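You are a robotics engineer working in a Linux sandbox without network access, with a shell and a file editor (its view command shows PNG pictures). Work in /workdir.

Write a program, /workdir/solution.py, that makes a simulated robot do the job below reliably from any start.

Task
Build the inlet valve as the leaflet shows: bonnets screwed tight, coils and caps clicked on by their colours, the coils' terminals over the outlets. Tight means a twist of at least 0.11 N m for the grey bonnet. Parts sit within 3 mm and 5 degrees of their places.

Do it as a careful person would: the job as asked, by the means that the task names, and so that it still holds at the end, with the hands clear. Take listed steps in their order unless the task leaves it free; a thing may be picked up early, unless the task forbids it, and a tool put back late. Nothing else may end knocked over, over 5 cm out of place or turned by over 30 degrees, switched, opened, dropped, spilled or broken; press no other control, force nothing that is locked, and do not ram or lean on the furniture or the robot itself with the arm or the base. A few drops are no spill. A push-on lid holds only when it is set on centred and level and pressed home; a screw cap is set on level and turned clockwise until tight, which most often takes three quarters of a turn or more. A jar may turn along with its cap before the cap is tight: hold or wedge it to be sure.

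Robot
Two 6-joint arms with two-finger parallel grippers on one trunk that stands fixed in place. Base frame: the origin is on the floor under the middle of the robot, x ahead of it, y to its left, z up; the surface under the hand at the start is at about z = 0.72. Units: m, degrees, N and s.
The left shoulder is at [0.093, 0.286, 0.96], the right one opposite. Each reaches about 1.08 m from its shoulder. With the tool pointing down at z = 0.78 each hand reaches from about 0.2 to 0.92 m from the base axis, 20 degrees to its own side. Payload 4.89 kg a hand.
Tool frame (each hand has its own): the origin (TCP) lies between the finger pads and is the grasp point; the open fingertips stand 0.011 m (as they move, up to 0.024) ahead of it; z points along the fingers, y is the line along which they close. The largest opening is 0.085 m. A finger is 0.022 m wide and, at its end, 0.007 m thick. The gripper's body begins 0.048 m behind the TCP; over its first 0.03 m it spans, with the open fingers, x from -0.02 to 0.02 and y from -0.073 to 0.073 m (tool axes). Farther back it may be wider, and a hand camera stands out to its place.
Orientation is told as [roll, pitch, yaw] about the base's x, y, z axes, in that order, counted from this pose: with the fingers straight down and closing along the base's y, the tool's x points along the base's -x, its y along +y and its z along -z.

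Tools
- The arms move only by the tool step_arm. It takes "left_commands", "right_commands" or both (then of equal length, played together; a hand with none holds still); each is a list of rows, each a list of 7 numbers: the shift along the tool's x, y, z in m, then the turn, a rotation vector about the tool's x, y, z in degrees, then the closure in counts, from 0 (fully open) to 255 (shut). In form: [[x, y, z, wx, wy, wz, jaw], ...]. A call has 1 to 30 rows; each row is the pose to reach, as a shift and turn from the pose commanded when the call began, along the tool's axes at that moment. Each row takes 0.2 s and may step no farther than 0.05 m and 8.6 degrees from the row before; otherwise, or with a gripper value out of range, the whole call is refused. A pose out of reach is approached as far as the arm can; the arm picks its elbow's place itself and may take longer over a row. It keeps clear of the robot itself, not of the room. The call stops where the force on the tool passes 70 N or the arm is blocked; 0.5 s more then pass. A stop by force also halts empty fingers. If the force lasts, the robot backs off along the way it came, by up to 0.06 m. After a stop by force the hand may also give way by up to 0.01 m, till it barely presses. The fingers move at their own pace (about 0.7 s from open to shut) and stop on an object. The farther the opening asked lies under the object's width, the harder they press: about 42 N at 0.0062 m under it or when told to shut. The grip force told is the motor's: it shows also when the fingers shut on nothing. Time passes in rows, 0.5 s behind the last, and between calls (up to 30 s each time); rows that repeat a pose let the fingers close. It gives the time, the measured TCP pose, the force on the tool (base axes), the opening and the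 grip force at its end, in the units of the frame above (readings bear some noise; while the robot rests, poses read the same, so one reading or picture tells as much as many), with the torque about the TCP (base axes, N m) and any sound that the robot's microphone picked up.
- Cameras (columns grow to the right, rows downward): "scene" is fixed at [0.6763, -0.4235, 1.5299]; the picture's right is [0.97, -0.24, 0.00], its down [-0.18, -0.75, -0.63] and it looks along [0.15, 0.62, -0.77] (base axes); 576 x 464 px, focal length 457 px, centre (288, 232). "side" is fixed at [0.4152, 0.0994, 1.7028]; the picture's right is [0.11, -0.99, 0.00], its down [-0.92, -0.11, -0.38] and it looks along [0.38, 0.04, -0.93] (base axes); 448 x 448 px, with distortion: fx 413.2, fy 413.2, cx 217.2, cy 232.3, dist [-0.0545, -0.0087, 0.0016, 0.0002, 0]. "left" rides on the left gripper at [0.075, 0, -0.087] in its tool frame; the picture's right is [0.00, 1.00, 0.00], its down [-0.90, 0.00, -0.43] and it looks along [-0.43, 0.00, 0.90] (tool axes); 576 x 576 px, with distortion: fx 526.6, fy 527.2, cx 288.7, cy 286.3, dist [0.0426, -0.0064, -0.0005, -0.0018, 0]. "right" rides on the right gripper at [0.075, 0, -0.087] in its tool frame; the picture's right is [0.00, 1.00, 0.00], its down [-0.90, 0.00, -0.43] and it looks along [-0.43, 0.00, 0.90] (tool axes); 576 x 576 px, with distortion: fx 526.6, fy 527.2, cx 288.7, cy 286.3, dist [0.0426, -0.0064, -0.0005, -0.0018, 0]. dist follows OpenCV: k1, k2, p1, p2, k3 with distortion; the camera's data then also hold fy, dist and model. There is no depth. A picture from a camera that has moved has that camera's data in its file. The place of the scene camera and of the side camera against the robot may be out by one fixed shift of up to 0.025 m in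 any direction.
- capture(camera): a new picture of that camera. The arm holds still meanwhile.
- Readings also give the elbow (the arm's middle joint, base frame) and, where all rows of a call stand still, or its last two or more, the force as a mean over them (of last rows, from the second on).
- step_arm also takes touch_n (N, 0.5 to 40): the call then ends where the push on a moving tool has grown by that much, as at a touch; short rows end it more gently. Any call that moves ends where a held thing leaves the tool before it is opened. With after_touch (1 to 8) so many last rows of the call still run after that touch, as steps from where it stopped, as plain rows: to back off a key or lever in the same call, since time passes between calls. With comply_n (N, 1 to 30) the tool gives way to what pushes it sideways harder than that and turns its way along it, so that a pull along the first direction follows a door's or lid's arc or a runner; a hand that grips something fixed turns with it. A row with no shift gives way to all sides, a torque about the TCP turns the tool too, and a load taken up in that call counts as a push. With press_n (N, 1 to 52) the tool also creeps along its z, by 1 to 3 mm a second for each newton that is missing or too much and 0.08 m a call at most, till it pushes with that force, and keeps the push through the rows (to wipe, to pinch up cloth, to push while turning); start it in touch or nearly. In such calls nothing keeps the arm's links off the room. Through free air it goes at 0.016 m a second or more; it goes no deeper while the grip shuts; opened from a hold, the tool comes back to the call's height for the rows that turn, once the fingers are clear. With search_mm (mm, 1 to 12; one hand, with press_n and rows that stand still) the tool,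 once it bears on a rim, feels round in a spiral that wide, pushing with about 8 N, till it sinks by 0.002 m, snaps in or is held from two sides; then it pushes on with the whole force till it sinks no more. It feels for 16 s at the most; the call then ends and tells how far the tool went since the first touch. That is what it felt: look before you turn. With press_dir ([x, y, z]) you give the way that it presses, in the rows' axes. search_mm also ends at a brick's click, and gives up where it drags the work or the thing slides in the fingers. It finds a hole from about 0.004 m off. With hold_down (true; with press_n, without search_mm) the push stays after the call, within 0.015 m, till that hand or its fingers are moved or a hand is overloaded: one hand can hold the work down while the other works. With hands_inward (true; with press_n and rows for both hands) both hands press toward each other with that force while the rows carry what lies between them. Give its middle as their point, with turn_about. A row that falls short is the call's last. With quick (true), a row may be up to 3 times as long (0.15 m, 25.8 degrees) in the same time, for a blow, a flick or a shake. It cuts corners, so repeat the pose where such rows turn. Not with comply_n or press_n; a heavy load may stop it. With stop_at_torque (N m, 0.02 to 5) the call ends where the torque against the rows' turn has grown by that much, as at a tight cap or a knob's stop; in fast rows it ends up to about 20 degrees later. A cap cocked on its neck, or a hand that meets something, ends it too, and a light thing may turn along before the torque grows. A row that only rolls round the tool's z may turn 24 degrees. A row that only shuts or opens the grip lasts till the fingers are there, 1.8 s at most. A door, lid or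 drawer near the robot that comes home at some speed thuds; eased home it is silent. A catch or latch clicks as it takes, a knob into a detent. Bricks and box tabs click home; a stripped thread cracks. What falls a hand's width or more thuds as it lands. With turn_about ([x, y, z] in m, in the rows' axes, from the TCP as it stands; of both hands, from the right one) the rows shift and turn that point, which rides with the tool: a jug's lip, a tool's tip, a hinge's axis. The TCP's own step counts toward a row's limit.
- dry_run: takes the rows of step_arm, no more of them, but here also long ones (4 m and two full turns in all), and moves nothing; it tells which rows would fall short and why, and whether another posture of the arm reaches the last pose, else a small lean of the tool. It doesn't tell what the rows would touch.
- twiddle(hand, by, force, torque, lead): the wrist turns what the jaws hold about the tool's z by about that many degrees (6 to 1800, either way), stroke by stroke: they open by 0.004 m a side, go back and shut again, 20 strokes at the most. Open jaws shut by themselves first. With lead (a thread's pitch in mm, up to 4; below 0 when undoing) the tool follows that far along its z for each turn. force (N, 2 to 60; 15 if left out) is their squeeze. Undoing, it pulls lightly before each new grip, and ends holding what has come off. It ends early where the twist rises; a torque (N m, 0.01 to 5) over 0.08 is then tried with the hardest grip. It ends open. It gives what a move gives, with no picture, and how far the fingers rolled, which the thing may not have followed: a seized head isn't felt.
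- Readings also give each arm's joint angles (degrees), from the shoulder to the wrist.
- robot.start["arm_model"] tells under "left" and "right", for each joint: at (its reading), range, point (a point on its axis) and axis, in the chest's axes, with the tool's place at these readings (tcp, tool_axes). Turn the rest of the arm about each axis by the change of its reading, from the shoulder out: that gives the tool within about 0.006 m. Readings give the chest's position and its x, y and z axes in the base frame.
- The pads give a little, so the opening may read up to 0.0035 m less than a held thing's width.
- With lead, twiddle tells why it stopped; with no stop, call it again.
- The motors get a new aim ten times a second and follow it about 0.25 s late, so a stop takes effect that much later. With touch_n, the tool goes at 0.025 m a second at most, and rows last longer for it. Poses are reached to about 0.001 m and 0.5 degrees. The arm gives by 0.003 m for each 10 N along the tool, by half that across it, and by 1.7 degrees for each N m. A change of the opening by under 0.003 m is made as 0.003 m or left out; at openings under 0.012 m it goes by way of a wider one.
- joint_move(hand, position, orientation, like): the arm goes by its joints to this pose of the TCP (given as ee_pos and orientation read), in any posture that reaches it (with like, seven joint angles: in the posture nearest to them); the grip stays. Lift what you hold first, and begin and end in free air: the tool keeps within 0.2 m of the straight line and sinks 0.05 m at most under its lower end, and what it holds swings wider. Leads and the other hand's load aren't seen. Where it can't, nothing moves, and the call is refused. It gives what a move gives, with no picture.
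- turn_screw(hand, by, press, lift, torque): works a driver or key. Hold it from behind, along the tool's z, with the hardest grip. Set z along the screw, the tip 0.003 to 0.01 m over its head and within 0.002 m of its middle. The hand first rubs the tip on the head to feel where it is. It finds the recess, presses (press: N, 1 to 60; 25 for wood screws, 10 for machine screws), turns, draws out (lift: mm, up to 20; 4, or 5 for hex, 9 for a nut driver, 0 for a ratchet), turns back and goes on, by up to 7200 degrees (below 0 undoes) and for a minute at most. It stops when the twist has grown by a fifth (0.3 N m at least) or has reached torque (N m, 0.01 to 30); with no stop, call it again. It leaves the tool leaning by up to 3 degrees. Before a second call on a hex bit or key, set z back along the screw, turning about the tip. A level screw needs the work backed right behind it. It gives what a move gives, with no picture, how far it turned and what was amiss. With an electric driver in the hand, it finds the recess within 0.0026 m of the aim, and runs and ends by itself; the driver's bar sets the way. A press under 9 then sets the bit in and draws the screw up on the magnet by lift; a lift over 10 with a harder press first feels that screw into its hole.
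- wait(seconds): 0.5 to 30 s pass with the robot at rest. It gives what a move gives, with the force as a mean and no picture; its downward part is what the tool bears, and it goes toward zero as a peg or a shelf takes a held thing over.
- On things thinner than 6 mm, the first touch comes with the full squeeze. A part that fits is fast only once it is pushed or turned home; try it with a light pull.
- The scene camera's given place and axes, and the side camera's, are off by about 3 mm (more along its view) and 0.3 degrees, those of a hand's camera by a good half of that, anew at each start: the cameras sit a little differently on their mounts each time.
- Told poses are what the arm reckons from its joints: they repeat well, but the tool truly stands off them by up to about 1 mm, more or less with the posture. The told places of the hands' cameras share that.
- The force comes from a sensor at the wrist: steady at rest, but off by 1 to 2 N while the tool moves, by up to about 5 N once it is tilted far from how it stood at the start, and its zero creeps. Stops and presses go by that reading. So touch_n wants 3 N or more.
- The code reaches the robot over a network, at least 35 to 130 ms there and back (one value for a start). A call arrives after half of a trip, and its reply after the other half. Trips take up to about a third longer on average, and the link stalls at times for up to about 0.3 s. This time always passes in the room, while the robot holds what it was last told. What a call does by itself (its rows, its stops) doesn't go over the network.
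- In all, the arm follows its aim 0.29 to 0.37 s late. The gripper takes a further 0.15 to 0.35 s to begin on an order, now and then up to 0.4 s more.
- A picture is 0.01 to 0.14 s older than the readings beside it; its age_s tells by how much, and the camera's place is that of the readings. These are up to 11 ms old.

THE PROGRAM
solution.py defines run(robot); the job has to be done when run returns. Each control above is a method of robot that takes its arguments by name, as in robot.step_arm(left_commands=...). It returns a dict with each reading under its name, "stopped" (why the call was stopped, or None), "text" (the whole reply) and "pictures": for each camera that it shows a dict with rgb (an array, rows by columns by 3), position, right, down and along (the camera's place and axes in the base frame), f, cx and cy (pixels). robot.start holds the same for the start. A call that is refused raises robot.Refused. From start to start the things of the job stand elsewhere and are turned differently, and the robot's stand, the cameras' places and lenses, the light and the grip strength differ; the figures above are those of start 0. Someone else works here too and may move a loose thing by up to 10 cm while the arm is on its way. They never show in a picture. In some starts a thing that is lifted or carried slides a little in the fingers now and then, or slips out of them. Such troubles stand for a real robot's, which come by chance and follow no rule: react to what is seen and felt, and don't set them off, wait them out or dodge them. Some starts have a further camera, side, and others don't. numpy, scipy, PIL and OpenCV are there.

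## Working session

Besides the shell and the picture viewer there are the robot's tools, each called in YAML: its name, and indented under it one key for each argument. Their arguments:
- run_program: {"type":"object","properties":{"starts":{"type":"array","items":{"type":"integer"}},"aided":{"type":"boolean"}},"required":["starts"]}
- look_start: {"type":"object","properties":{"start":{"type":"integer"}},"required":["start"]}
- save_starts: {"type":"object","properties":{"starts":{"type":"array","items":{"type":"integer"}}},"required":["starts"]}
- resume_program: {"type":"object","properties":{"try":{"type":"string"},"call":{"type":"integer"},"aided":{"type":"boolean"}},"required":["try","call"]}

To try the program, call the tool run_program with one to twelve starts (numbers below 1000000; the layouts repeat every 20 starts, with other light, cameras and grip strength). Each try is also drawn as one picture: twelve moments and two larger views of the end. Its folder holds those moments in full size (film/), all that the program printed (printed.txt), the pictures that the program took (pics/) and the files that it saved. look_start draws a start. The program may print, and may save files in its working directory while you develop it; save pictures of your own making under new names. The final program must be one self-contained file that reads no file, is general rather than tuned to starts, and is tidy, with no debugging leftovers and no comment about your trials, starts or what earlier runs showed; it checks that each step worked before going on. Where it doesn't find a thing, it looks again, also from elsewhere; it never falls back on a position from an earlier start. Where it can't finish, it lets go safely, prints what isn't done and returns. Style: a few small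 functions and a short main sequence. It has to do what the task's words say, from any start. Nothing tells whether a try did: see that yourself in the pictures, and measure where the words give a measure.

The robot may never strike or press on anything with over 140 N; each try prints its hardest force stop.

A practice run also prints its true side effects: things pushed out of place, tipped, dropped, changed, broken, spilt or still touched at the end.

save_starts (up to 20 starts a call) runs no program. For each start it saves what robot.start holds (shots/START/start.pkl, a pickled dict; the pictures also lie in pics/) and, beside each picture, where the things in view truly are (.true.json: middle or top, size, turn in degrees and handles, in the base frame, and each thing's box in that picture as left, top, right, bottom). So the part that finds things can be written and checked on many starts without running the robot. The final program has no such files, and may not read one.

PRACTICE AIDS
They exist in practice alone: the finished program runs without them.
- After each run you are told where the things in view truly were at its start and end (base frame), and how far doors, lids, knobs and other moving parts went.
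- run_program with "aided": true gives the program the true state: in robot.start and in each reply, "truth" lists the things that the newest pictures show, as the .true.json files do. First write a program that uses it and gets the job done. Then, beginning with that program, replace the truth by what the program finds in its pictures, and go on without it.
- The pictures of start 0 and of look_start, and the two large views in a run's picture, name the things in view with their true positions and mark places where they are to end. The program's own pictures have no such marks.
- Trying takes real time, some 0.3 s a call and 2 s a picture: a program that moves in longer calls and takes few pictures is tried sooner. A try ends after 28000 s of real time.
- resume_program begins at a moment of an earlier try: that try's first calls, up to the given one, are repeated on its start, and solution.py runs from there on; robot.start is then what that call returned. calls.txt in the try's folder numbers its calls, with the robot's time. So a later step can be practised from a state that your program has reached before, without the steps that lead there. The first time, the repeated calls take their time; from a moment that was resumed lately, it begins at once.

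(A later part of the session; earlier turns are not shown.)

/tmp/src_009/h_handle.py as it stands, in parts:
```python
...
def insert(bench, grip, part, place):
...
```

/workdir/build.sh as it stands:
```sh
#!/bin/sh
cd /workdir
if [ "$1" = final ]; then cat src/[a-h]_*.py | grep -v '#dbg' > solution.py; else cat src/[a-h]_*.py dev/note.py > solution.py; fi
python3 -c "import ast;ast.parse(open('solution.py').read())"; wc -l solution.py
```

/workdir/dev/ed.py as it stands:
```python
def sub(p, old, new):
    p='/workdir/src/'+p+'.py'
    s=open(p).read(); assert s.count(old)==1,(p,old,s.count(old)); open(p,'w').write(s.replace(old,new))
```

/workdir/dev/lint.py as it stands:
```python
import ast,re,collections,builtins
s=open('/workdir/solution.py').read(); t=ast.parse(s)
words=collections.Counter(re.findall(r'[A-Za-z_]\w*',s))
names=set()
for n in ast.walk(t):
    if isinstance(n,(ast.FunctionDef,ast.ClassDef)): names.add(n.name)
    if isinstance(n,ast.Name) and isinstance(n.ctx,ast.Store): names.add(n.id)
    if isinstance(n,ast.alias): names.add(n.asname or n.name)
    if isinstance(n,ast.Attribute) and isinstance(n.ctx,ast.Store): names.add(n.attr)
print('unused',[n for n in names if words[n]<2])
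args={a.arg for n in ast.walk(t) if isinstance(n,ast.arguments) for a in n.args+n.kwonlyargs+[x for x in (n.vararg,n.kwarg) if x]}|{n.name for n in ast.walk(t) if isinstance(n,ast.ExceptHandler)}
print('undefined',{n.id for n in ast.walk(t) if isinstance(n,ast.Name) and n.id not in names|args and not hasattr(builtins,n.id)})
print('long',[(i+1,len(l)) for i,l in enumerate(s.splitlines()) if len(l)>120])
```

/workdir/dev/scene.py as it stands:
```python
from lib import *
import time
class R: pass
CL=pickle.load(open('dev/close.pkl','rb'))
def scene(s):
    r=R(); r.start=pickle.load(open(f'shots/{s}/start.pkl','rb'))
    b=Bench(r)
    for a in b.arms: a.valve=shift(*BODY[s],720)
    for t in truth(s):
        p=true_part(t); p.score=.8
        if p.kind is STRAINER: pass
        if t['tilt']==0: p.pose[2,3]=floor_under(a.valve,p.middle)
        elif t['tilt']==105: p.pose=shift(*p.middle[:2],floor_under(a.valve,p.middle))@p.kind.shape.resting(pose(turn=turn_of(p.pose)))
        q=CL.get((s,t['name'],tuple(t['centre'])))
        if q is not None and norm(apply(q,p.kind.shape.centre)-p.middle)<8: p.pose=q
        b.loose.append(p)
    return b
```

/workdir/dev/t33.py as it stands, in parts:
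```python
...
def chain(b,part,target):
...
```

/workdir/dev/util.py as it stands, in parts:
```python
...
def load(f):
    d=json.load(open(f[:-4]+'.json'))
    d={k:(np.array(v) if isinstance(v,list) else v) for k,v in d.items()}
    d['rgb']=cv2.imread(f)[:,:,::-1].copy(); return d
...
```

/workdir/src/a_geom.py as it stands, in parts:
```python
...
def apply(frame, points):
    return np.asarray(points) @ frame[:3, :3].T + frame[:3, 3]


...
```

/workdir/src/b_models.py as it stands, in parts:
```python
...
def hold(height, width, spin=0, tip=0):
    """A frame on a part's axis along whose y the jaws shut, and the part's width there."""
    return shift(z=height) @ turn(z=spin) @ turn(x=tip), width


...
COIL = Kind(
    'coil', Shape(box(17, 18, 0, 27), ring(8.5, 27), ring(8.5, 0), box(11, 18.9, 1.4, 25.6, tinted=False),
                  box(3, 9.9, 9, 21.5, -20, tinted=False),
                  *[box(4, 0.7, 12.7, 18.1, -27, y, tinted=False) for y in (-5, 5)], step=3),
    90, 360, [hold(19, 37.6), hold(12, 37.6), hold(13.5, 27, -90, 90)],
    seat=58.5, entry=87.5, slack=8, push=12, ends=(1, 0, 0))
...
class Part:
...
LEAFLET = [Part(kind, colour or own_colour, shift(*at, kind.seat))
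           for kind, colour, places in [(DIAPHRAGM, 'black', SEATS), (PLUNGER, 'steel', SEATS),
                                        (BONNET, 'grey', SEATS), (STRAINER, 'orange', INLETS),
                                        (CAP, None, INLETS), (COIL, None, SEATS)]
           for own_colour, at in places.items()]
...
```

run_program:
  starts: [120,121,124,126,128,130,133,136]
  aided: true

```text
start 120: the program ran to its end; ended at 1779 s after 698 calls; force stops 0; side effects: none; picture: runs/023_start120/film.png
truly, at the start (base frame, m): black diaphragm middle [0.687, 0.236, 0.729], turned -155.0 degrees; steel plunger middle [0.554, 0.187, 0.735], turned 11.0 degrees; black diaphragm middle [0.69, 0.328, 0.729], turned 68.0 degrees; steel plunger middle [0.766, 0.419, 0.743], turned 2.0 degrees; black diaphragm middle [0.591, 0.361, 0.729], turned 114.0 degrees; steel plunger middle [0.746, 0.322, 0.743], turned 75.0 degrees; orange inlet strainer middle [0.739, -0.192, 0.741], turned 63.0 degrees; orange inlet strainer middle [0.669, -0.01, 0.733], turned 146.0 degrees; grey bonnet middle [0.925, 0.225, 0.742], turned -40.0 degrees; red coil middle [0.891, -0.182, 0.741], turned -90.0 degrees; grey bonnet middle [0.888, 0.312, 0.754], turned -90.0 degrees; yellow coil middle [0.946, -0.046, 0.741], turned -166.0 degrees; grey bonnet middle [0.838, 0.515, 0.734], turned -140.0 degrees; blue coil middle [0.891, -0.112, 0.741], turned -90.0 degrees; red inlet cap middle [0.735, -0.144, 0.742], turned 70.0 degrees; blue inlet cap middle [0.781, -0.037, 0.742], turned -80.0 degrees
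truly, at the end (base frame, m): black diaphragm middle [0.687, 0.236, 0.729], turned -155.0 degrees; steel plunger middle [0.554, 0.187, 0.735], turned 11.0 degrees; black diaphragm middle [0.69, 0.328, 0.729], turned 68.0 degrees; steel plunger middle [0.766, 0.419, 0.743], turned 2.0 degrees; black diaphragm middle [0.591, 0.361, 0.729], turned 114.0 degrees; steel plunger middle [0.746, 0.322, 0.743], turned 75.0 degrees; orange inlet strainer middle [0.739, -0.192, 0.741], turned 63.0 degrees; orange inlet strainer middle [0.654, -0.283, 0.734], turned 151.0 degrees; grey bonnet middle [0.925, 0.225, 0.742], turned -40.0 degrees; red coil middle [0.61, -0.007, 0.739], turned -137.0 degrees; grey bonnet middle [0.888, 0.312, 0.754], turned -90.0 degrees; yellow coil middle [0.733, -0.023, 0.747], turned 177.0 degrees; grey bonnet middle [0.838, 0.515, 0.734], turned -140.0 degrees; blue coil middle [0.598, 0.198, 0.733], turned -114.0 degrees; red inlet cap middle [0.735, -0.144, 0.742], turned 70.0 degrees; blue inlet cap middle [0.774, -0.039, 0.742], turned -84.0 degrees

start 121: the program ran to its end; ended at 1638 s after 615 calls; force stops 0; side effects: none; picture: runs/023_start121/film.png
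truly, at the start (base frame, m): black diaphragm middle [0.722, 0.028, 0.737], turned -166.0 degrees; steel plunger middle [0.526, -0.008, 0.735], turned -130.0 degrees; black diaphragm middle [0.632, 0.098, 0.729], turned 102.0 degrees; steel plunger middle [0.863, 0.222, 0.743], turned 142.0 degrees; black diaphragm middle [0.553, 0.228, 0.729], turned -97.0 degrees; steel plunger middle [0.79, 0.094, 0.743], turned -118.0 degrees; orange inlet strainer middle [0.709, -0.391, 0.741], turned 55.0 degrees; orange inlet strainer middle [0.614, -0.174, 0.733], turned 137.0 degrees; grey bonnet middle [0.881, -0.072, 0.742], turned -76.0 degrees; red coil middle [0.858, -0.412, 0.741], turned -147.0 degrees; grey bonnet middle [0.838, 0.112, 0.754], turned -90.0 degrees; yellow coil middle [0.841, -0.242, 0.741], turned -90.0 degrees; grey bonnet middle [0.801, 0.193, 0.742], turned -143.0 degrees; blue coil middle [0.841, -0.312, 0.741], turned -90.0 degrees; red inlet cap middle [0.512, -0.317, 0.734], turned -1.0 degrees; blue inlet cap middle [0.625, -0.282, 0.734], turned 49.0 degrees
truly, at the end (base frame, m):

start 124: the program ran to its end; ended at 2630 s after 920 calls; force stops 0; side effects: valve coil1 was dropped, not set down; valve coil2 was dropped, not set down; picture: runs/023_start124/film.png
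truly, at the start (base frame, m): black diaphragm middle [0.613, 0.213, 0.733], turned 47.0 degrees; steel plunger middle [0.658, 0.21, 0.743], turned -28.0 degrees; black diaphragm middle [0.722, 0.348, 0.737], turned -150.0 degrees; steel plunger middle [0.676, 0.423, 0.735], turned -7.0 degrees; black diaphragm middle [0.524, 0.293, 0.729], turned -93.0 degrees; steel plunger middle [0.541, 0.409, 0.735], turned 117.0 degrees; orange inlet strainer middle [0.708, -0.23, 0.741], turned -149.0 degrees; orange inlet strainer middle [0.63, -0.233, 0.741], turned 63.0 degrees; grey bonnet middle [0.854, 0.215, 0.742], turned 128.0 degrees; red coil middle [0.803, -0.231, 0.741], turned -57.0 degrees; grey bonnet middle [0.788, 0.262, 0.754], turned -90.0 degrees; yellow coil middle [0.864, -0.023, 0.741], turned 11.0 degrees; grey bonnet middle [0.825, 0.417, 0.734], turned 91.0 degrees; blue coil middle [0.791, -0.162, 0.741], turned -90.0 degrees; red inlet cap middle [0.658, -0.183, 0.742], turned -90.0 degrees; blue inlet cap middle [0.636, -0.122, 0.742], turned 29.0 degrees
truly, at the end (base frame, m): black diaphragm middle [0.613, 0.213, 0.733], turned 47.0 degrees; steel plunger middle [0.658, 0.21, 0.743], turned -28.0 degrees; black diaphragm middle [0.722, 0.348, 0.737], turned -150.0 degrees; steel plunger middle [0.676, 0.423, 0.735], turned -7.0 degrees; black diaphragm middle [0.524, 0.293, 0.729], turned -93.0 degrees; steel plunger middle [0.541, 0.409, 0.735], turned 117.0 degrees; orange inlet strainer middle [0.708, -0.23, 0.741], turned -149.0 degrees; orange inlet strainer middle [0.63, -0.233, 0.741], turned 63.0 degrees; grey bonnet middle [0.854, 0.215, 0.742], turned 128.0 degrees; red coil middle [0.641, 0.005, 0.75], turned -173.0 degrees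; grey bonnet middle [0.788, 0.262, 0.754], turned -90.0 degrees; yellow coil middle [0.555, -0.012, 0.739], turned 19.0 degrees; grey bonnet middle [0.825, 0.417, 0.734], turned 91.0 degrees; blue coil middle [0.579, -0.057, 0.744], turned -35.0 degrees; red inlet cap middle [0.658, -0.183, 0.742], turned -90.0 degrees; blue inlet cap middle [0.636, -0.122, 0.742], turned 29.0 degrees
red coil there is no way to take it
red coil there is no way to take it
red coil there is no way to take it
red coil there is no way to take it
GAVE UP red coil
blue coil none is at hand

start 126: the program ran to its end; ended at 1435 s after 524 calls; force stops 0; side effects: none; picture: runs/023_start126/film.png
truly, at the start (base frame, m): black diaphragm middle [0.587, 0.08, 0.729], turned -123.0 degrees; steel plunger middle [0.551, 0.001, 0.735], turned -123.0 degrees; black diaphragm middle [0.562, 0.196, 0.729], turned -71.0 degrees; steel plunger middle [0.63, 0.242, 0.743], turned 78.0 degrees; black diaphragm middle [0.717, 0.249, 0.737], turned 150.0 degrees; steel plunger middle [0.742, 0.19, 0.743], turned 102.0 degrees; orange inlet strainer middle [0.581, -0.193, 0.733], turned -73.0 degrees; orange inlet strainer middle [0.749, -0.39, 0.733], turned 154.0 degrees; grey bonnet middle [0.838, 0.113, 0.742], turned -40.0 degrees; red coil middle [0.791, -0.332, 0.741], turned -90.0 degrees; grey bonnet middle [0.799, 0.242, 0.742], turned 39.0 degrees; yellow coil middle [0.855, -0.203, 0.741], turned 26.0 degrees; grey bonnet middle [0.7, 0.309, 0.734], turned -83.0 degrees; blue coil middle [0.791, -0.262, 0.741], turned -90.0 degrees; red inlet cap middle [0.691, -0.275, 0.742], turned -94.0 degrees; blue inlet cap middle [0.64, -0.216, 0.742], turned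 -7.0 degrees
truly, at the end (base frame, m): black diaphragm middle [0.587, 0.08, 0.729], turned -123.0 degrees; steel plunger middle [0.551, 0.001, 0.735], turned -123.0 degrees; black diaphragm middle [0.562, 0.196, 0.729], turned -71.0 degrees; steel plunger middle [0.63, 0.242, 0.743], turned 78.0 degrees; black diaphragm middle [0.717, 0.249, 0.737], turned 150.0 degrees; steel plunger middle [0.742, 0.19, 0.743], turned 102.0 degrees; orange inlet strainer middle [0.581, -0.193, 0.733], turned -73.0 degrees; orange inlet strainer middle [0.749, -0.39, 0.733], turned 154.0 degrees; grey bonnet middle [0.838, 0.113, 0.742], turned -40.0 degrees; red coil middle [0.764, -0.289, 0.741], turned -51.0 degrees; grey bonnet middle [0.799, 0.242, 0.742], turned 39.0 degrees; yellow coil middle [0.749, -0.134, 0.744], turned 7.0 degrees; grey bonnet middle [0.7, 0.309, 0.734], turned -83.0 degrees; blue coil middle [0.154, -0.134, 0.059], turned -168.0 degrees; red inlet cap middle [0.691, -0.275, 0.742], turned -94.0 degrees; blue inlet cap middle [0.64, -0.216, 0.742], turned -7.0 degrees

start 128: the program ran to its end; ended at 2027 s after 739 calls; force stops 0; side effects: none; picture: runs/023_start128/film.png
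truly, at the start (base frame, m): black diaphragm middle [0.69, 0.045, 0.729], turned -68.0 degrees; steel plunger middle [0.787, 0.021, 0.743], turned 5.0 degrees; black diaphragm middle [0.796, 0.248, 0.73], turned 8.0 degrees; steel plunger middle [0.669, 0.114, 0.735], turned 140.0 degrees; black diaphragm middle [0.783, 0.306, 0.729], turned -19.0 degrees; steel plunger middle [0.609, 0.218, 0.735], turned 11.0 degrees; orange inlet strainer middle [0.748, -0.393, 0.741], turned -60.0 degrees; orange inlet strainer middle [0.668, -0.097, 0.733], turned 27.0 degrees; grey bonnet middle [0.947, -0.017, 0.742], turned 177.0 degrees; red coil middle [0.891, -0.382, 0.741], turned -90.0 degrees; grey bonnet middle [0.888, 0.112, 0.754], turned -90.0 degrees; yellow coil middle [0.929, -0.188, 0.741], turned 78.0 degrees; grey bonnet middle [0.854, 0.23, 0.738], turned -177.0 degrees; blue coil middle [0.958, -0.319, 0.741], turned 68.0 degrees; red inlet cap middle [0.709, -0.341, 0.738], turned -95.0 degrees; blue inlet cap middle [0.771, -0.237, 0.742], turned 26.0 degrees
truly, at the end (base frame, m): black diaphragm middle [0.692, 0.047, 0.729], turned -65.0 degrees; steel plunger middle [0.787, 0.021, 0.743], turned 5.0 degrees; black diaphragm middle [0.796, 0.248, 0.73], turned 8.0 degrees; steel plunger middle [0.669, 0.114, 0.735], turned 140.0 degrees; black diaphragm middle [0.783, 0.306, 0.729], turned -19.0 degrees; steel plunger middle [0.609, 0.218, 0.735], turned 11.0 degrees; orange inlet strainer middle [0.748, -0.393, 0.741], turned -60.0 degrees; orange inlet strainer middle [0.707, -0.177, 0.734], turned -141.0 degrees; grey bonnet middle [0.947, -0.017, 0.742], turned 177.0 degrees; red coil middle [0.687, -0.148, 0.733], turned -53.0 degrees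; grey bonnet middle [0.888, 0.112, 0.754], turned -90.0 degrees; yellow coil middle [0.739, -0.064, 0.744], turned 115.0 degrees; grey bonnet middle [0.854, 0.23, 0.738], turned -177.0 degrees; blue coil middle [0.641, -0.107, 0.739], turned 13.0 degrees; red inlet cap middle [0.709, -0.341, 0.738], turned -95.0 degrees; blue inlet cap middle [0.771, -0.237, 0.742], turned 26.0 degrees
red coil it slipped out

start 130: the program ran to its end; ended at 2154 s after 779 calls; force stops 0; side effects: none; picture: runs/023_start130/film.png
truly, at the start (base frame, m): black diaphragm middle [0.631, 0.085, 0.729], turned -7.0 degrees; steel plunger middle [0.764, 0.208, 0.743], turned -90.0 degrees; black diaphragm middle [0.592, 0.387, 0.729], turned -96.0 degrees; steel plunger middle [0.728, 0.3, 0.743], turned 165.0 degrees; black diaphragm middle [0.687, 0.371, 0.737], turned -144.0 degrees; steel plunger middle [0.628, 0.292, 0.735], turned 29.0 degrees; orange inlet strainer middle [0.653, -0.248, 0.729], turned -88.0 degrees; orange inlet strainer middle [0.627, -0.073, 0.733], turned -57.0 degrees; grey bonnet middle [0.9, 0.202, 0.742], turned -65.0 degrees; red coil middle [0.841, -0.232, 0.741], turned -90.0 degrees; grey bonnet middle [0.838, 0.262, 0.754], turned -90.0 degrees; yellow coil middle [0.905, -0.073, 0.741], turned 159.0 degrees; grey bonnet middle [0.826, 0.352, 0.742], turned 115.0 degrees; blue coil middle [0.841, -0.162, 0.741], turned -90.0 degrees; red inlet cap middle [0.782, -0.211, 0.742], turned 177.0 degrees; blue inlet cap middle [0.693, -0.102, 0.742], turned -128.0 degrees
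truly, at the end (base frame, m): 
yellow coil it slipped out
yellow coil it slipped out

start 133: the program ran to its end; ended at 1653 s after 606 calls; force stops 0; side effects: none; picture: runs/023_start133/film.png
truly, at the start (base frame, m): black diaphragm middle [0.618, 0.123, 0.729], turned 67.0 degrees; steel plunger middle [0.698, 0.149, 0.743], turned -166.0 degrees; black diaphragm middle [0.621, 0.249, 0.729], turned -67.0 degrees; steel plunger middle [0.716, 0.309, 0.743], turned -60.0 degrees; black diaphragm middle [0.699, 0.39, 0.729], turned 108.0 degrees; steel plunger middle [0.754, 0.297, 0.743], turned -36.0 degrees; orange inlet strainer middle [0.754, -0.309, 0.741], turned 19.0 degrees; orange inlet strainer middle [0.608, -0.178, 0.733], turned -77.0 degrees; grey bonnet middle [0.832, 0.14, 0.754], turned -90.0 degrees; red coil middle [0.841, -0.282, 0.741], turned -90.0 degrees; grey bonnet middle [0.807, 0.26, 0.742], turned -2.0 degrees; yellow coil middle [0.879, -0.121, 0.741], turned -145.0 degrees; grey bonnet middle [0.802, 0.372, 0.734], turned -88.0 degrees; blue coil middle [0.841, -0.212, 0.741], turned -90.0 degrees; red inlet cap middle [0.648, -0.265, 0.736], turned 92.0 degrees; blue inlet cap middle [0.698, -0.194, 0.742], turned 13.0 degrees
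truly, at the end (base frame, m): black diaphragm middle [0.618, 0.123, 0.729], turned 67.0 degrees; steel plunger middle [0.698, 0.149, 0.743], turned -166.0 degrees; black diaphragm middle [0.621, 0.249, 0.729], turned -67.0 degrees; steel plunger middle [0.716, 0.309, 0.743], turned -60.0 degrees; black diaphragm middle [0.699, 0.39, 0.729], turned 108.0 degrees; steel plunger middle [0.754, 0.297, 0.743], turned -36.0 degrees; orange inlet strainer middle [0.754, -0.309, 0.741], turned 19.0 degrees; orange inlet strainer middle [0.608, -0.178, 0.733], turned -77.0 degrees; grey bonnet middle [0.832, 0.14, 0.754], turned -90.0 degrees; red coil middle [0.563, 0.004, 0.733], turned 80.0 degrees; grey bonnet middle [0.807, 0.26, 0.742], turned -2.0 degrees; yellow coil middle [0.888, -0.128, 0.741], turned -136.0 degrees; grey bonnet middle [0.802, 0.372, 0.734], turned -88.0 degrees; blue coil middle [0.798, -0.134, 0.747], turned 1.0 degrees; red inlet cap middle [0.648, -0.265, 0.736], turned 92.0 degrees; blue inlet cap middle [0.698, -0.194, 0.742], turned 13.0 degrees
red coil it slipped out

start 136: the program ran to its end; ended at 1664 s after 627 calls; force stops 0; side effects: valve coil1 was dropped, not set down; valve coil2 was dropped, not set down; valve coil0 was dropped, not set down; picture: runs/023_start136/film.png
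truly, at the start (base frame, m): black diaphragm middle [0.664, 0.086, 0.737], turned 28.0 degrees; steel plunger middle [0.613, 0.108, 0.735], turned -152.0 degrees; black diaphragm middle [0.672, 0.182, 0.737], turned -135.0 degrees; steel plunger middle [0.604, 0.224, 0.725], turned -80.0 degrees; black diaphragm middle [0.569, 0.247, 0.729], turned -132.0 degrees; steel plunger middle [0.79, 0.215, 0.743], turned -54.0 degrees; orange inlet strainer middle [0.646, -0.34, 0.741], turned 56.0 degrees; orange inlet strainer middle [0.653, -0.407, 0.733], turned 58.0 degrees; grey bonnet middle [0.854, 0.065, 0.742], turned -81.0 degrees; red coil middle [0.794, -0.389, 0.739], turned -124.0 degrees; grey bonnet middle [0.788, 0.162, 0.754], turned -90.0 degrees; yellow coil middle [0.791, -0.192, 0.741], turned -90.0 degrees; grey bonnet middle [0.737, 0.279, 0.738], turned 26.0 degrees; blue coil middle [0.791, -0.262, 0.741], turned -90.0 degrees; red inlet cap middle [0.646, -0.292, 0.742], turned -96.0 degrees; blue inlet cap middle [0.567, -0.277, 0.734], turned 15.0 degrees
truly, at the end (base frame, m): black diaphragm middle [0.664, 0.086, 0.737], turned 28.0 degrees; steel plunger middle [0.613, 0.108, 0.735], turned -152.0 degrees; black diaphragm middle [0.672, 0.182, 0.737], turned -135.0 degrees; steel plunger middle [0.604, 0.224, 0.725], turned -80.0 degrees; black diaphragm middle [0.569, 0.247, 0.729], turned -132.0 degrees; steel plunger middle [0.79, 0.215, 0.743], turned -54.0 degrees; orange inlet strainer middle [0.646, -0.34, 0.741], turned 56.0 degrees; orange inlet strainer middle [0.653, -0.407, 0.733], turned 58.0 degrees; grey bonnet middle [0.854, 0.065, 0.742], turned -81.0 degrees; red coil middle [0.595, -0.022, 0.739], turned 8.0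 degrees; grey bonnet middle [0.788, 0.162, 0.754], turned -90.0 degrees; yellow coil middle [0.531, -0.258, 0.739], turned -88.0 degrees; grey bonnet middle [0.737, 0.279, 0.738], turned 27.0 degrees; blue coil middle [0.578, -0.095, 0.739], turned 162.0 degrees; red inlet cap middle [0.646, -0.292, 0.742], turned -96.0 degrees; blue inlet cap middle [0.567, -0.277, 0.734], turned 15.0 degrees
```

```bash
cd /workdir && ls runs | tail -3 && wc -l src/*.py | tail -1 && rm -rf dev/keep/src_023 && cp -r src dev/keep/src_023; grep -c DROP runs/023_*/notes.txt; echo; tail -22 runs/023_start126/notes.txt | cut -c1-200; echo =====; grep -n -E "DROP|MISHAP|PUSH" runs/023_start124/notes.txt | cut -c1-150; grep -h -c OFF runs/023_*/notes.txt
```

```text
023_start130
023_start133
023_start136
 1328 total
runs/023_start120/notes.txt:12
runs/023_start121/notes.txt:12
runs/023_start124/notes.txt:10
runs/023_start126/notes.txt:12
runs/023_start128/notes.txt:12
runs/023_start130/notes.txt:12
runs/023_start133/notes.txt:12
runs/023_start136/notes.txt:12

DROP red coil [ 104.86 -249.53  124.8 ]
survey ['plun 0.70 t0 ', 'plun 0.68 t0 ', 'plun 0.57 t0 ', 'plun 0.42 t15 ', 'plun 0.42 t90 '] 18
  close ['0.85 t0 true [0.8 0.3 0.5] tilt 0/0']
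yellow coil 0.85 [ 746.81 -125.48  744.54] tilt 0.00 right w 37.60 lean 0.00 0.00 to [690.04 -50.07 779.1 ] 0.00 True t 1126.70
  pregrasp [-0.06 -0.3  -0.06] [0.74] 1.00 true [0.3 0.5 0.5] tilt 0/0
  grip 37.50 37.60 43.7 [-0.3 -0.2  3.9] [-0.09  0.44 -0.55]
DROP yellow coil [ 52.06 -70.63 112.6 ]
survey ['plun 0.69 t0 ', 'plun 0.67 t0 ', 'plun 0.58 t0 ', 'plun 0.41 t16 ', 'plun 0.38 t88 '] 18
  close ['0.88 t0 true [0.4 0.1 0.8] tilt 0/0']
blue coil 0.88 [ 749.04 -182.28  741.8 ] tilt 0.00 right w 37.60 lean 0.00 0.00 to [480.04 -50.46 720.6 ] 0.00 False t 1251.20
  pregrasp [-0.02 -0.06 -0.04] [0.88] 1.00 true [-0.4  0.2  0.8] tilt 0/0
  grip 37.50 37.60 43.7 [-0.1 -0.2  1.2] [-0.44 -0.4   0.22]
  down [-0.13  0.39 -0.14] [0.5 0.3 1.2]
  close ['0.90 t0 true [0.1 0.5 1.1] tilt 0/0']
blue coil 0.90 [480.32 -49.97 734.1 ] tilt 0.00 right w 37.60 lean 0.00 0.00 to [ 690.16 -114.07  779.1 ] 0.00 True t 1282.80
  pregrasp [-0.24 -0.11 -0.1 ] [0.87] 1.00 true [-0.3  0.5  1. ] tilt 0/0
  grip 37.50 37.60 43.6 [0.2 0.7 1.4] [-0.14  0.01 -0.54]
   ! 1297.80 step_arm {'heard': 'thud, thud'}
DROP blue coil [-184.04   -7.23  147.4 ]
survey ['plun 0.68 t0 ', 'plun 0.57 t0 ', 'plun 0.43 t10 ', 'plun 0.39 t90 '] 17
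  close []
  close []
=====
10:DROP red coil [ 105.04 -237.73  110.  ]
18:DROP yellow coil [130.04 -49.53 158.9 ]
30:DROP blue coil [-84.86 -62.63 159.2 ]
47:DROP red coil [-112.3    21.74  145.8 ]
53:DROP yellow coil [ 85.74 -41.83 117.7 ]
60:DROP blue coil [-87.86 -54.93 127.9 ]
63:MISHAP red coil there is no way to take it
68:MISHAP red coil there is no way to take it
73:MISHAP red coil there is no way to take it
78:MISHAP red coil there is no way to take it
86:DROP yellow coil [ 83.34 -44.53 123.1 ]
103:DROP blue coil [-95.26 -60.73 143.1 ]
122:DROP yellow coil [-111.16  -52.63  127.3 ]
124:MISHAP blue coil none is at hand
143:DROP blue coil [-102.96  -98.43  156.1 ]
0
0
0
0
0
0
0
0
```

```bash
cd /workdir && grep -n "OFF" runs/023_*/notes.txt | cut -c10-190 | head -50; echo; grep -n "PUSH\|   !" runs/023_*/notes.txt | grep -v "thud\|heard" | cut -c10-190 | head -20
```

```text
start120/notes.txt:68:   ! 759.50 step_arm {'right hand out of reach, approached as far as the arm can': 'row 10 (row 10: joint 3 at its end (1 is at the shoulder); short by 0.004 m
start120/notes.txt:105:   ! 1211.40 step_arm {'right hand out of reach, approached as far as the arm can': 'row 5 (row 5: joint 3 at its end (1 is at the shoulder); short by 0.005 m
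start124/notes.txt:16:   ! 261.10 step_arm {'right hand out of reach, approached as far as the arm can': 'row 7 (row 7: joint 3 at its end (1 is at the shoulder); short by 0.005 m a
start126/notes.txt:22:   ! 360.90 step_arm {'stopped': 'stopped in row 5 (right hand): the held thing left the tool; the commanded pose is now the measured one'}
start128/notes.txt:10:   ! 169.90 step_arm {'right hand out of reach, approached as far as the arm can': 'row 7 (row 7: joint 3 at its end (1 is at the shoulder); short by 0.012 m a
start128/notes.txt:73:   ! 936.90 step_arm {'stopped': 'stopped in row 5 (right hand): the held thing left the tool; the commanded pose is now the measured one'}
start130/notes.txt:24:PUSH yellow coil [728.82 -91.2  745.22] [ 21.21 -21.21   0.  ]
start133/notes.txt:68:   ! 1080.00 step_arm {'stopped': 'stopped in row 5 (right hand): the held thing left the tool; the commanded pose is now the measured one'}
start133/notes.txt:94:   ! 1496.50 step_arm {'stopped': 'stopped in row 4 (right hand): the held thing left the tool; the commanded pose is now the measured one'}
```

```bash
cd /workdir && export OMP_NUM_THREADS=1 OPENBLAS_NUM_THREADS=1; sed -n 122,130p runs/023_start124/notes.txt | cut -c1-200; cat > dev/t39.py <<'E'
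from t33 import *
L=pickle.load(open('runs/023_start124/log.pkl','rb'))
ps={q.tobytes():(q,l['valve']) for l in L for nm,q,sc in l.get('loose',[]) if nm=='red coil' and sc>0.5 and abs(q[0,3]-641)<30 and abs(q[1,3]-5)<30}
for q,valve in list(ps.values())[:5]:
    b=scene(4); b.fitted=LEAFLET[:13]
    for a in b.arms: a.valve=valve
    t=LEAFLET[13]; print(apply(inv(valve)@q,COIL.shape.centre),q[:3,0],q[:3,2],chain(b,Part(t.kind,t.colour,q,1),t))
E
python3 dev/t39.py 0; python3 - <<'E'
import sys; sys.path.insert(0,'dev')
from ed import sub
sub('b_models','hold(13.5, 27, -90, 90)],','hold(13.5, 27, -90, 90), hold(26, 34, 90), hold(4, 34, 90)],')
E
python3 dev/t39.py 0; sed -e 's/if c>4:/if 1:/' dev/t33.py > dev/t40.py; python3 dev/t40.py 7 24 13 | cut -c1-170
```

```text
DROP yellow coil [-111.16  -52.63  127.3 ]
survey ['bonn 0.70 t104 ', 'bonn 0.67 t104 ', 'plun 0.66 t0 ', 'plun 0.59 t0 ', 'plun 0.50 t89 ', 'bonn 0.44 t19 ', 'plun 0.43 t90 ', 'plun 0.40 t9 '] 19
MISHAP blue coil none is at hand
survey ['bonn 0.69 t104 ', 'plun 0.69 t0 ', 'plun 0.68 t0 ', 'plun 0.41 t77 '] 17
  close []
  close []
  close ['0.83 t90 true [ 0.3 -0.5  0.4] tilt 90/90']
blue coil 0.83 [395.5  -90.81 739.46] tilt 89.79 right w 27 lean 25.07 65.00 to [493.55  -9.83 737.5 ] 90.00 False t 2483.50
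  pregrasp [ 0.12 -0.13 -0.7 ] [0.77] 1.00 true [ 0.1 -0.5 -0.3] tilt 90/90
[-46.28 -38.06  29.79] [0.42 0.91 0.  ] [-0.91  0.42 -0.  ] (99, ' NONE')
[-46.14 -37.82  29.41] [0.42 0.91 0.01] [-0.91  0.42 -0.  ] (99, ' NONE')
[-46.58 -37.67  30.33] [0.42 0.91 0.  ] [-0.91  0.42 -0.01] (99, ' NONE')
[-47.02 -37.97  29.27] [ 0.41  0.91 -0.01] [-0.91  0.41 -0.01] (99, ' NONE')
[-46.84 -37.68  30.72] [0.42 0.91 0.  ] [-0.91  0.42 -0.01] (99, ' NONE')
[-46.28 -38.06  29.79] [0.42 0.91 0.  ] [-0.91  0.42 -0.  ] (2, ' l(t0 w34 30>60) r(t0 w38 0>0)')
[-46.14 -37.82  29.41] [0.42 0.91 0.01] [-0.91  0.42 -0.  ] (2, ' l(t0 w34 25>65) r(t0 w38 0>0)')
[-46.58 -37.67  30.33] [0.42 0.91 0.  ] [-0.91  0.42 -0.01] (2, ' l(t0 w34 30>60) r(t0 w38 0>0)')
[-47.02 -37.97  29.27] [ 0.41  0.91 -0.01] [-0.91  0.41 -0.01] (2, ' l(t0 w34 25>65) r(t0 w38 0>0)')
[-46.84 -37.68  30.72] [0.42 0.91 0.  ] [-0.91  0.42 -0.01] (2, ' l(t0 w34 31>60) r(t0 w38 0>0)')
red coil [ 177. -277.] x [-1.   0.2 -0. ] z [0.2 1.  0. ]  r(t180 w34 25>65) r(t90 w38 50>40) r(t0 w38 50>40) r(t0 w38 0>0)
red coil [167. 147.] x [-0.4  0.9 -0. ] z [ 0. -0. -1.]  l(t180 w38 65>65) l(t90 w38 65>25) l(t0 w38 50>40) l(t0 w38 0>0)
red coil [ 133. -192.] x [-0.1 -1.   0. ] z [ 1.  -0.1  0. ]  r(t90 w27 25>65) l(t0 w38 50>40) l(t0 w38 0>0)
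red coil [-133. -187.] x [-1.  -0.3 -0. ] z [ 0.  0. -1.]  r(t90 w38 50>40) r(t0 w38 50>40) l(t0 w38 0>0)
red coil [-119. -231.] x [0.3 1.  0. ] z [0. 0. 1.]  r(t0 w38 0>0)
red coil [-198. -307.] x [-0.6 -0.8 -0. ] z [ 0.  0. -1.]  r(t90 w38 65>25) r(t0 w38 50>40) r(t0 w38 0>0)
red coil [ 170. -130.] x [-0.6  0.8 -0. ] z [ 0. -0. -1.]  r(t180 w38 40>40) r(t90 w38 50>40) r(t0 w38 50>40) l(t0 w38 0>0)
red coil [112. 100.] x [ 0.3 -1.  -0. ] z [-1.  -0.3  0. ]  l(t90 w27 25>65) r(t0 w38 50>40) r(t0 w38 0>0)
red coil [166. -49.] x [-0. -0. -1.] z [-0.8 -0.6  0. ]  r(t0 w38 30>60) r(t0 w38 0>0)
red coil [ -41. -388.] x [-0.5  0.8  0. ] z [-0.8 -0.5  0. ]  r(t0 w34 45>45) r(t0 w38 0>0)
red coil [  68. -222.] x [-0.8  0.6 -0. ] z [0.6 0.8 0. ]  r(t0 w34 30>60) r(t0 w38 0>0)
red coil [-99. -71.] x [ 0.  0. -1.] z [0.8 0.6 0. ]  r(t90 w38 25>25) r(t0 w38 50>40) l(t0 w38 0>0)
red coil [-110. -219.] x [1.  0.3 0. ] z [-0.3  1.   0. ]  l(t0 w34 45>45) r(t0 w38 0>0)
red coil [78. 78.] x [-0.8 -0.6  0. ] z [ 0.6 -0.8  0. ]  l(t90 w27 25>65) l(t0 w38 45>45) l(t0 w38 0>0)
red coil [ 180. -163.] x [ 0.8 -0.6  0. ] z [0.6 0.8 0. ]  r(t90 w27 25>65) l(t0 w38 50>40) l(t0 w38 0>0)
red coil [ 190. -154.] x [0.4 0.9 0. ] z [0. 0. 1.]  r(t0 w38 15>15) l(t0 w38 0>0)
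red coil [  69. -163.] x [0.7 0.7 0. ] z [-0.7  0.7  0. ]  r(t90 w27 25>65) r(t0 w38 50>40) r(t0 w38 0>0)
red coil [-99. 129.] x [ 0. -0. -1.] z [ 0.7 -0.7  0. ]  l(t90 w38 20>20) l(t0 w38 50>40) r(t0 w38 0>0)
red coil [-44. 133.] x [0.7 0.7 0. ] z [0. 0. 1.]  l(t0 w38 0>0)
red coil [ -55. -175.] x [-0.9  0.4  0. ] z [-0.4 -0.9  0. ]  l(t0 w34 45>45) r(t0 w38 0>0)
red coil [  18. -271.] x [-0.8  0.5 -0. ] z [ 0. -0. -1.]  r(t90 w38 45>45) r(t0 w38 50>40) l(t0 w38 0>0)
red coil [192. 147.] x [ 0. -1.  0.] z [0. 0. 1.]  l(t0 w38 0>0)
red coil [-143.  -80.] x [-0.9 -0.4  0. ] z [ 0.4 -0.9  0. ]  r(t0 w34 45>45) l(t0 w38 0>0)
red coil [  64. -286.] x [-1.  -0.1  0. ] z [0. 0. 1.]  r(t0 w38 0>0)
red coil [(1, 4), (2, 7), (3, 10), (4, 3)]
```

```bash
cd /workdir && sed -i 's/^ROUNDS = .*/ROUNDS = [13, 15] * 4/' dev/x_juggle.py && ./build.sh final && python3 dev/lint.py; ./build.sh && cat dev/x_juggle.py >> solution.py
```

```text
1304 solution.py
unused ['run']
undefined set()
long []
1370 solution.py
```

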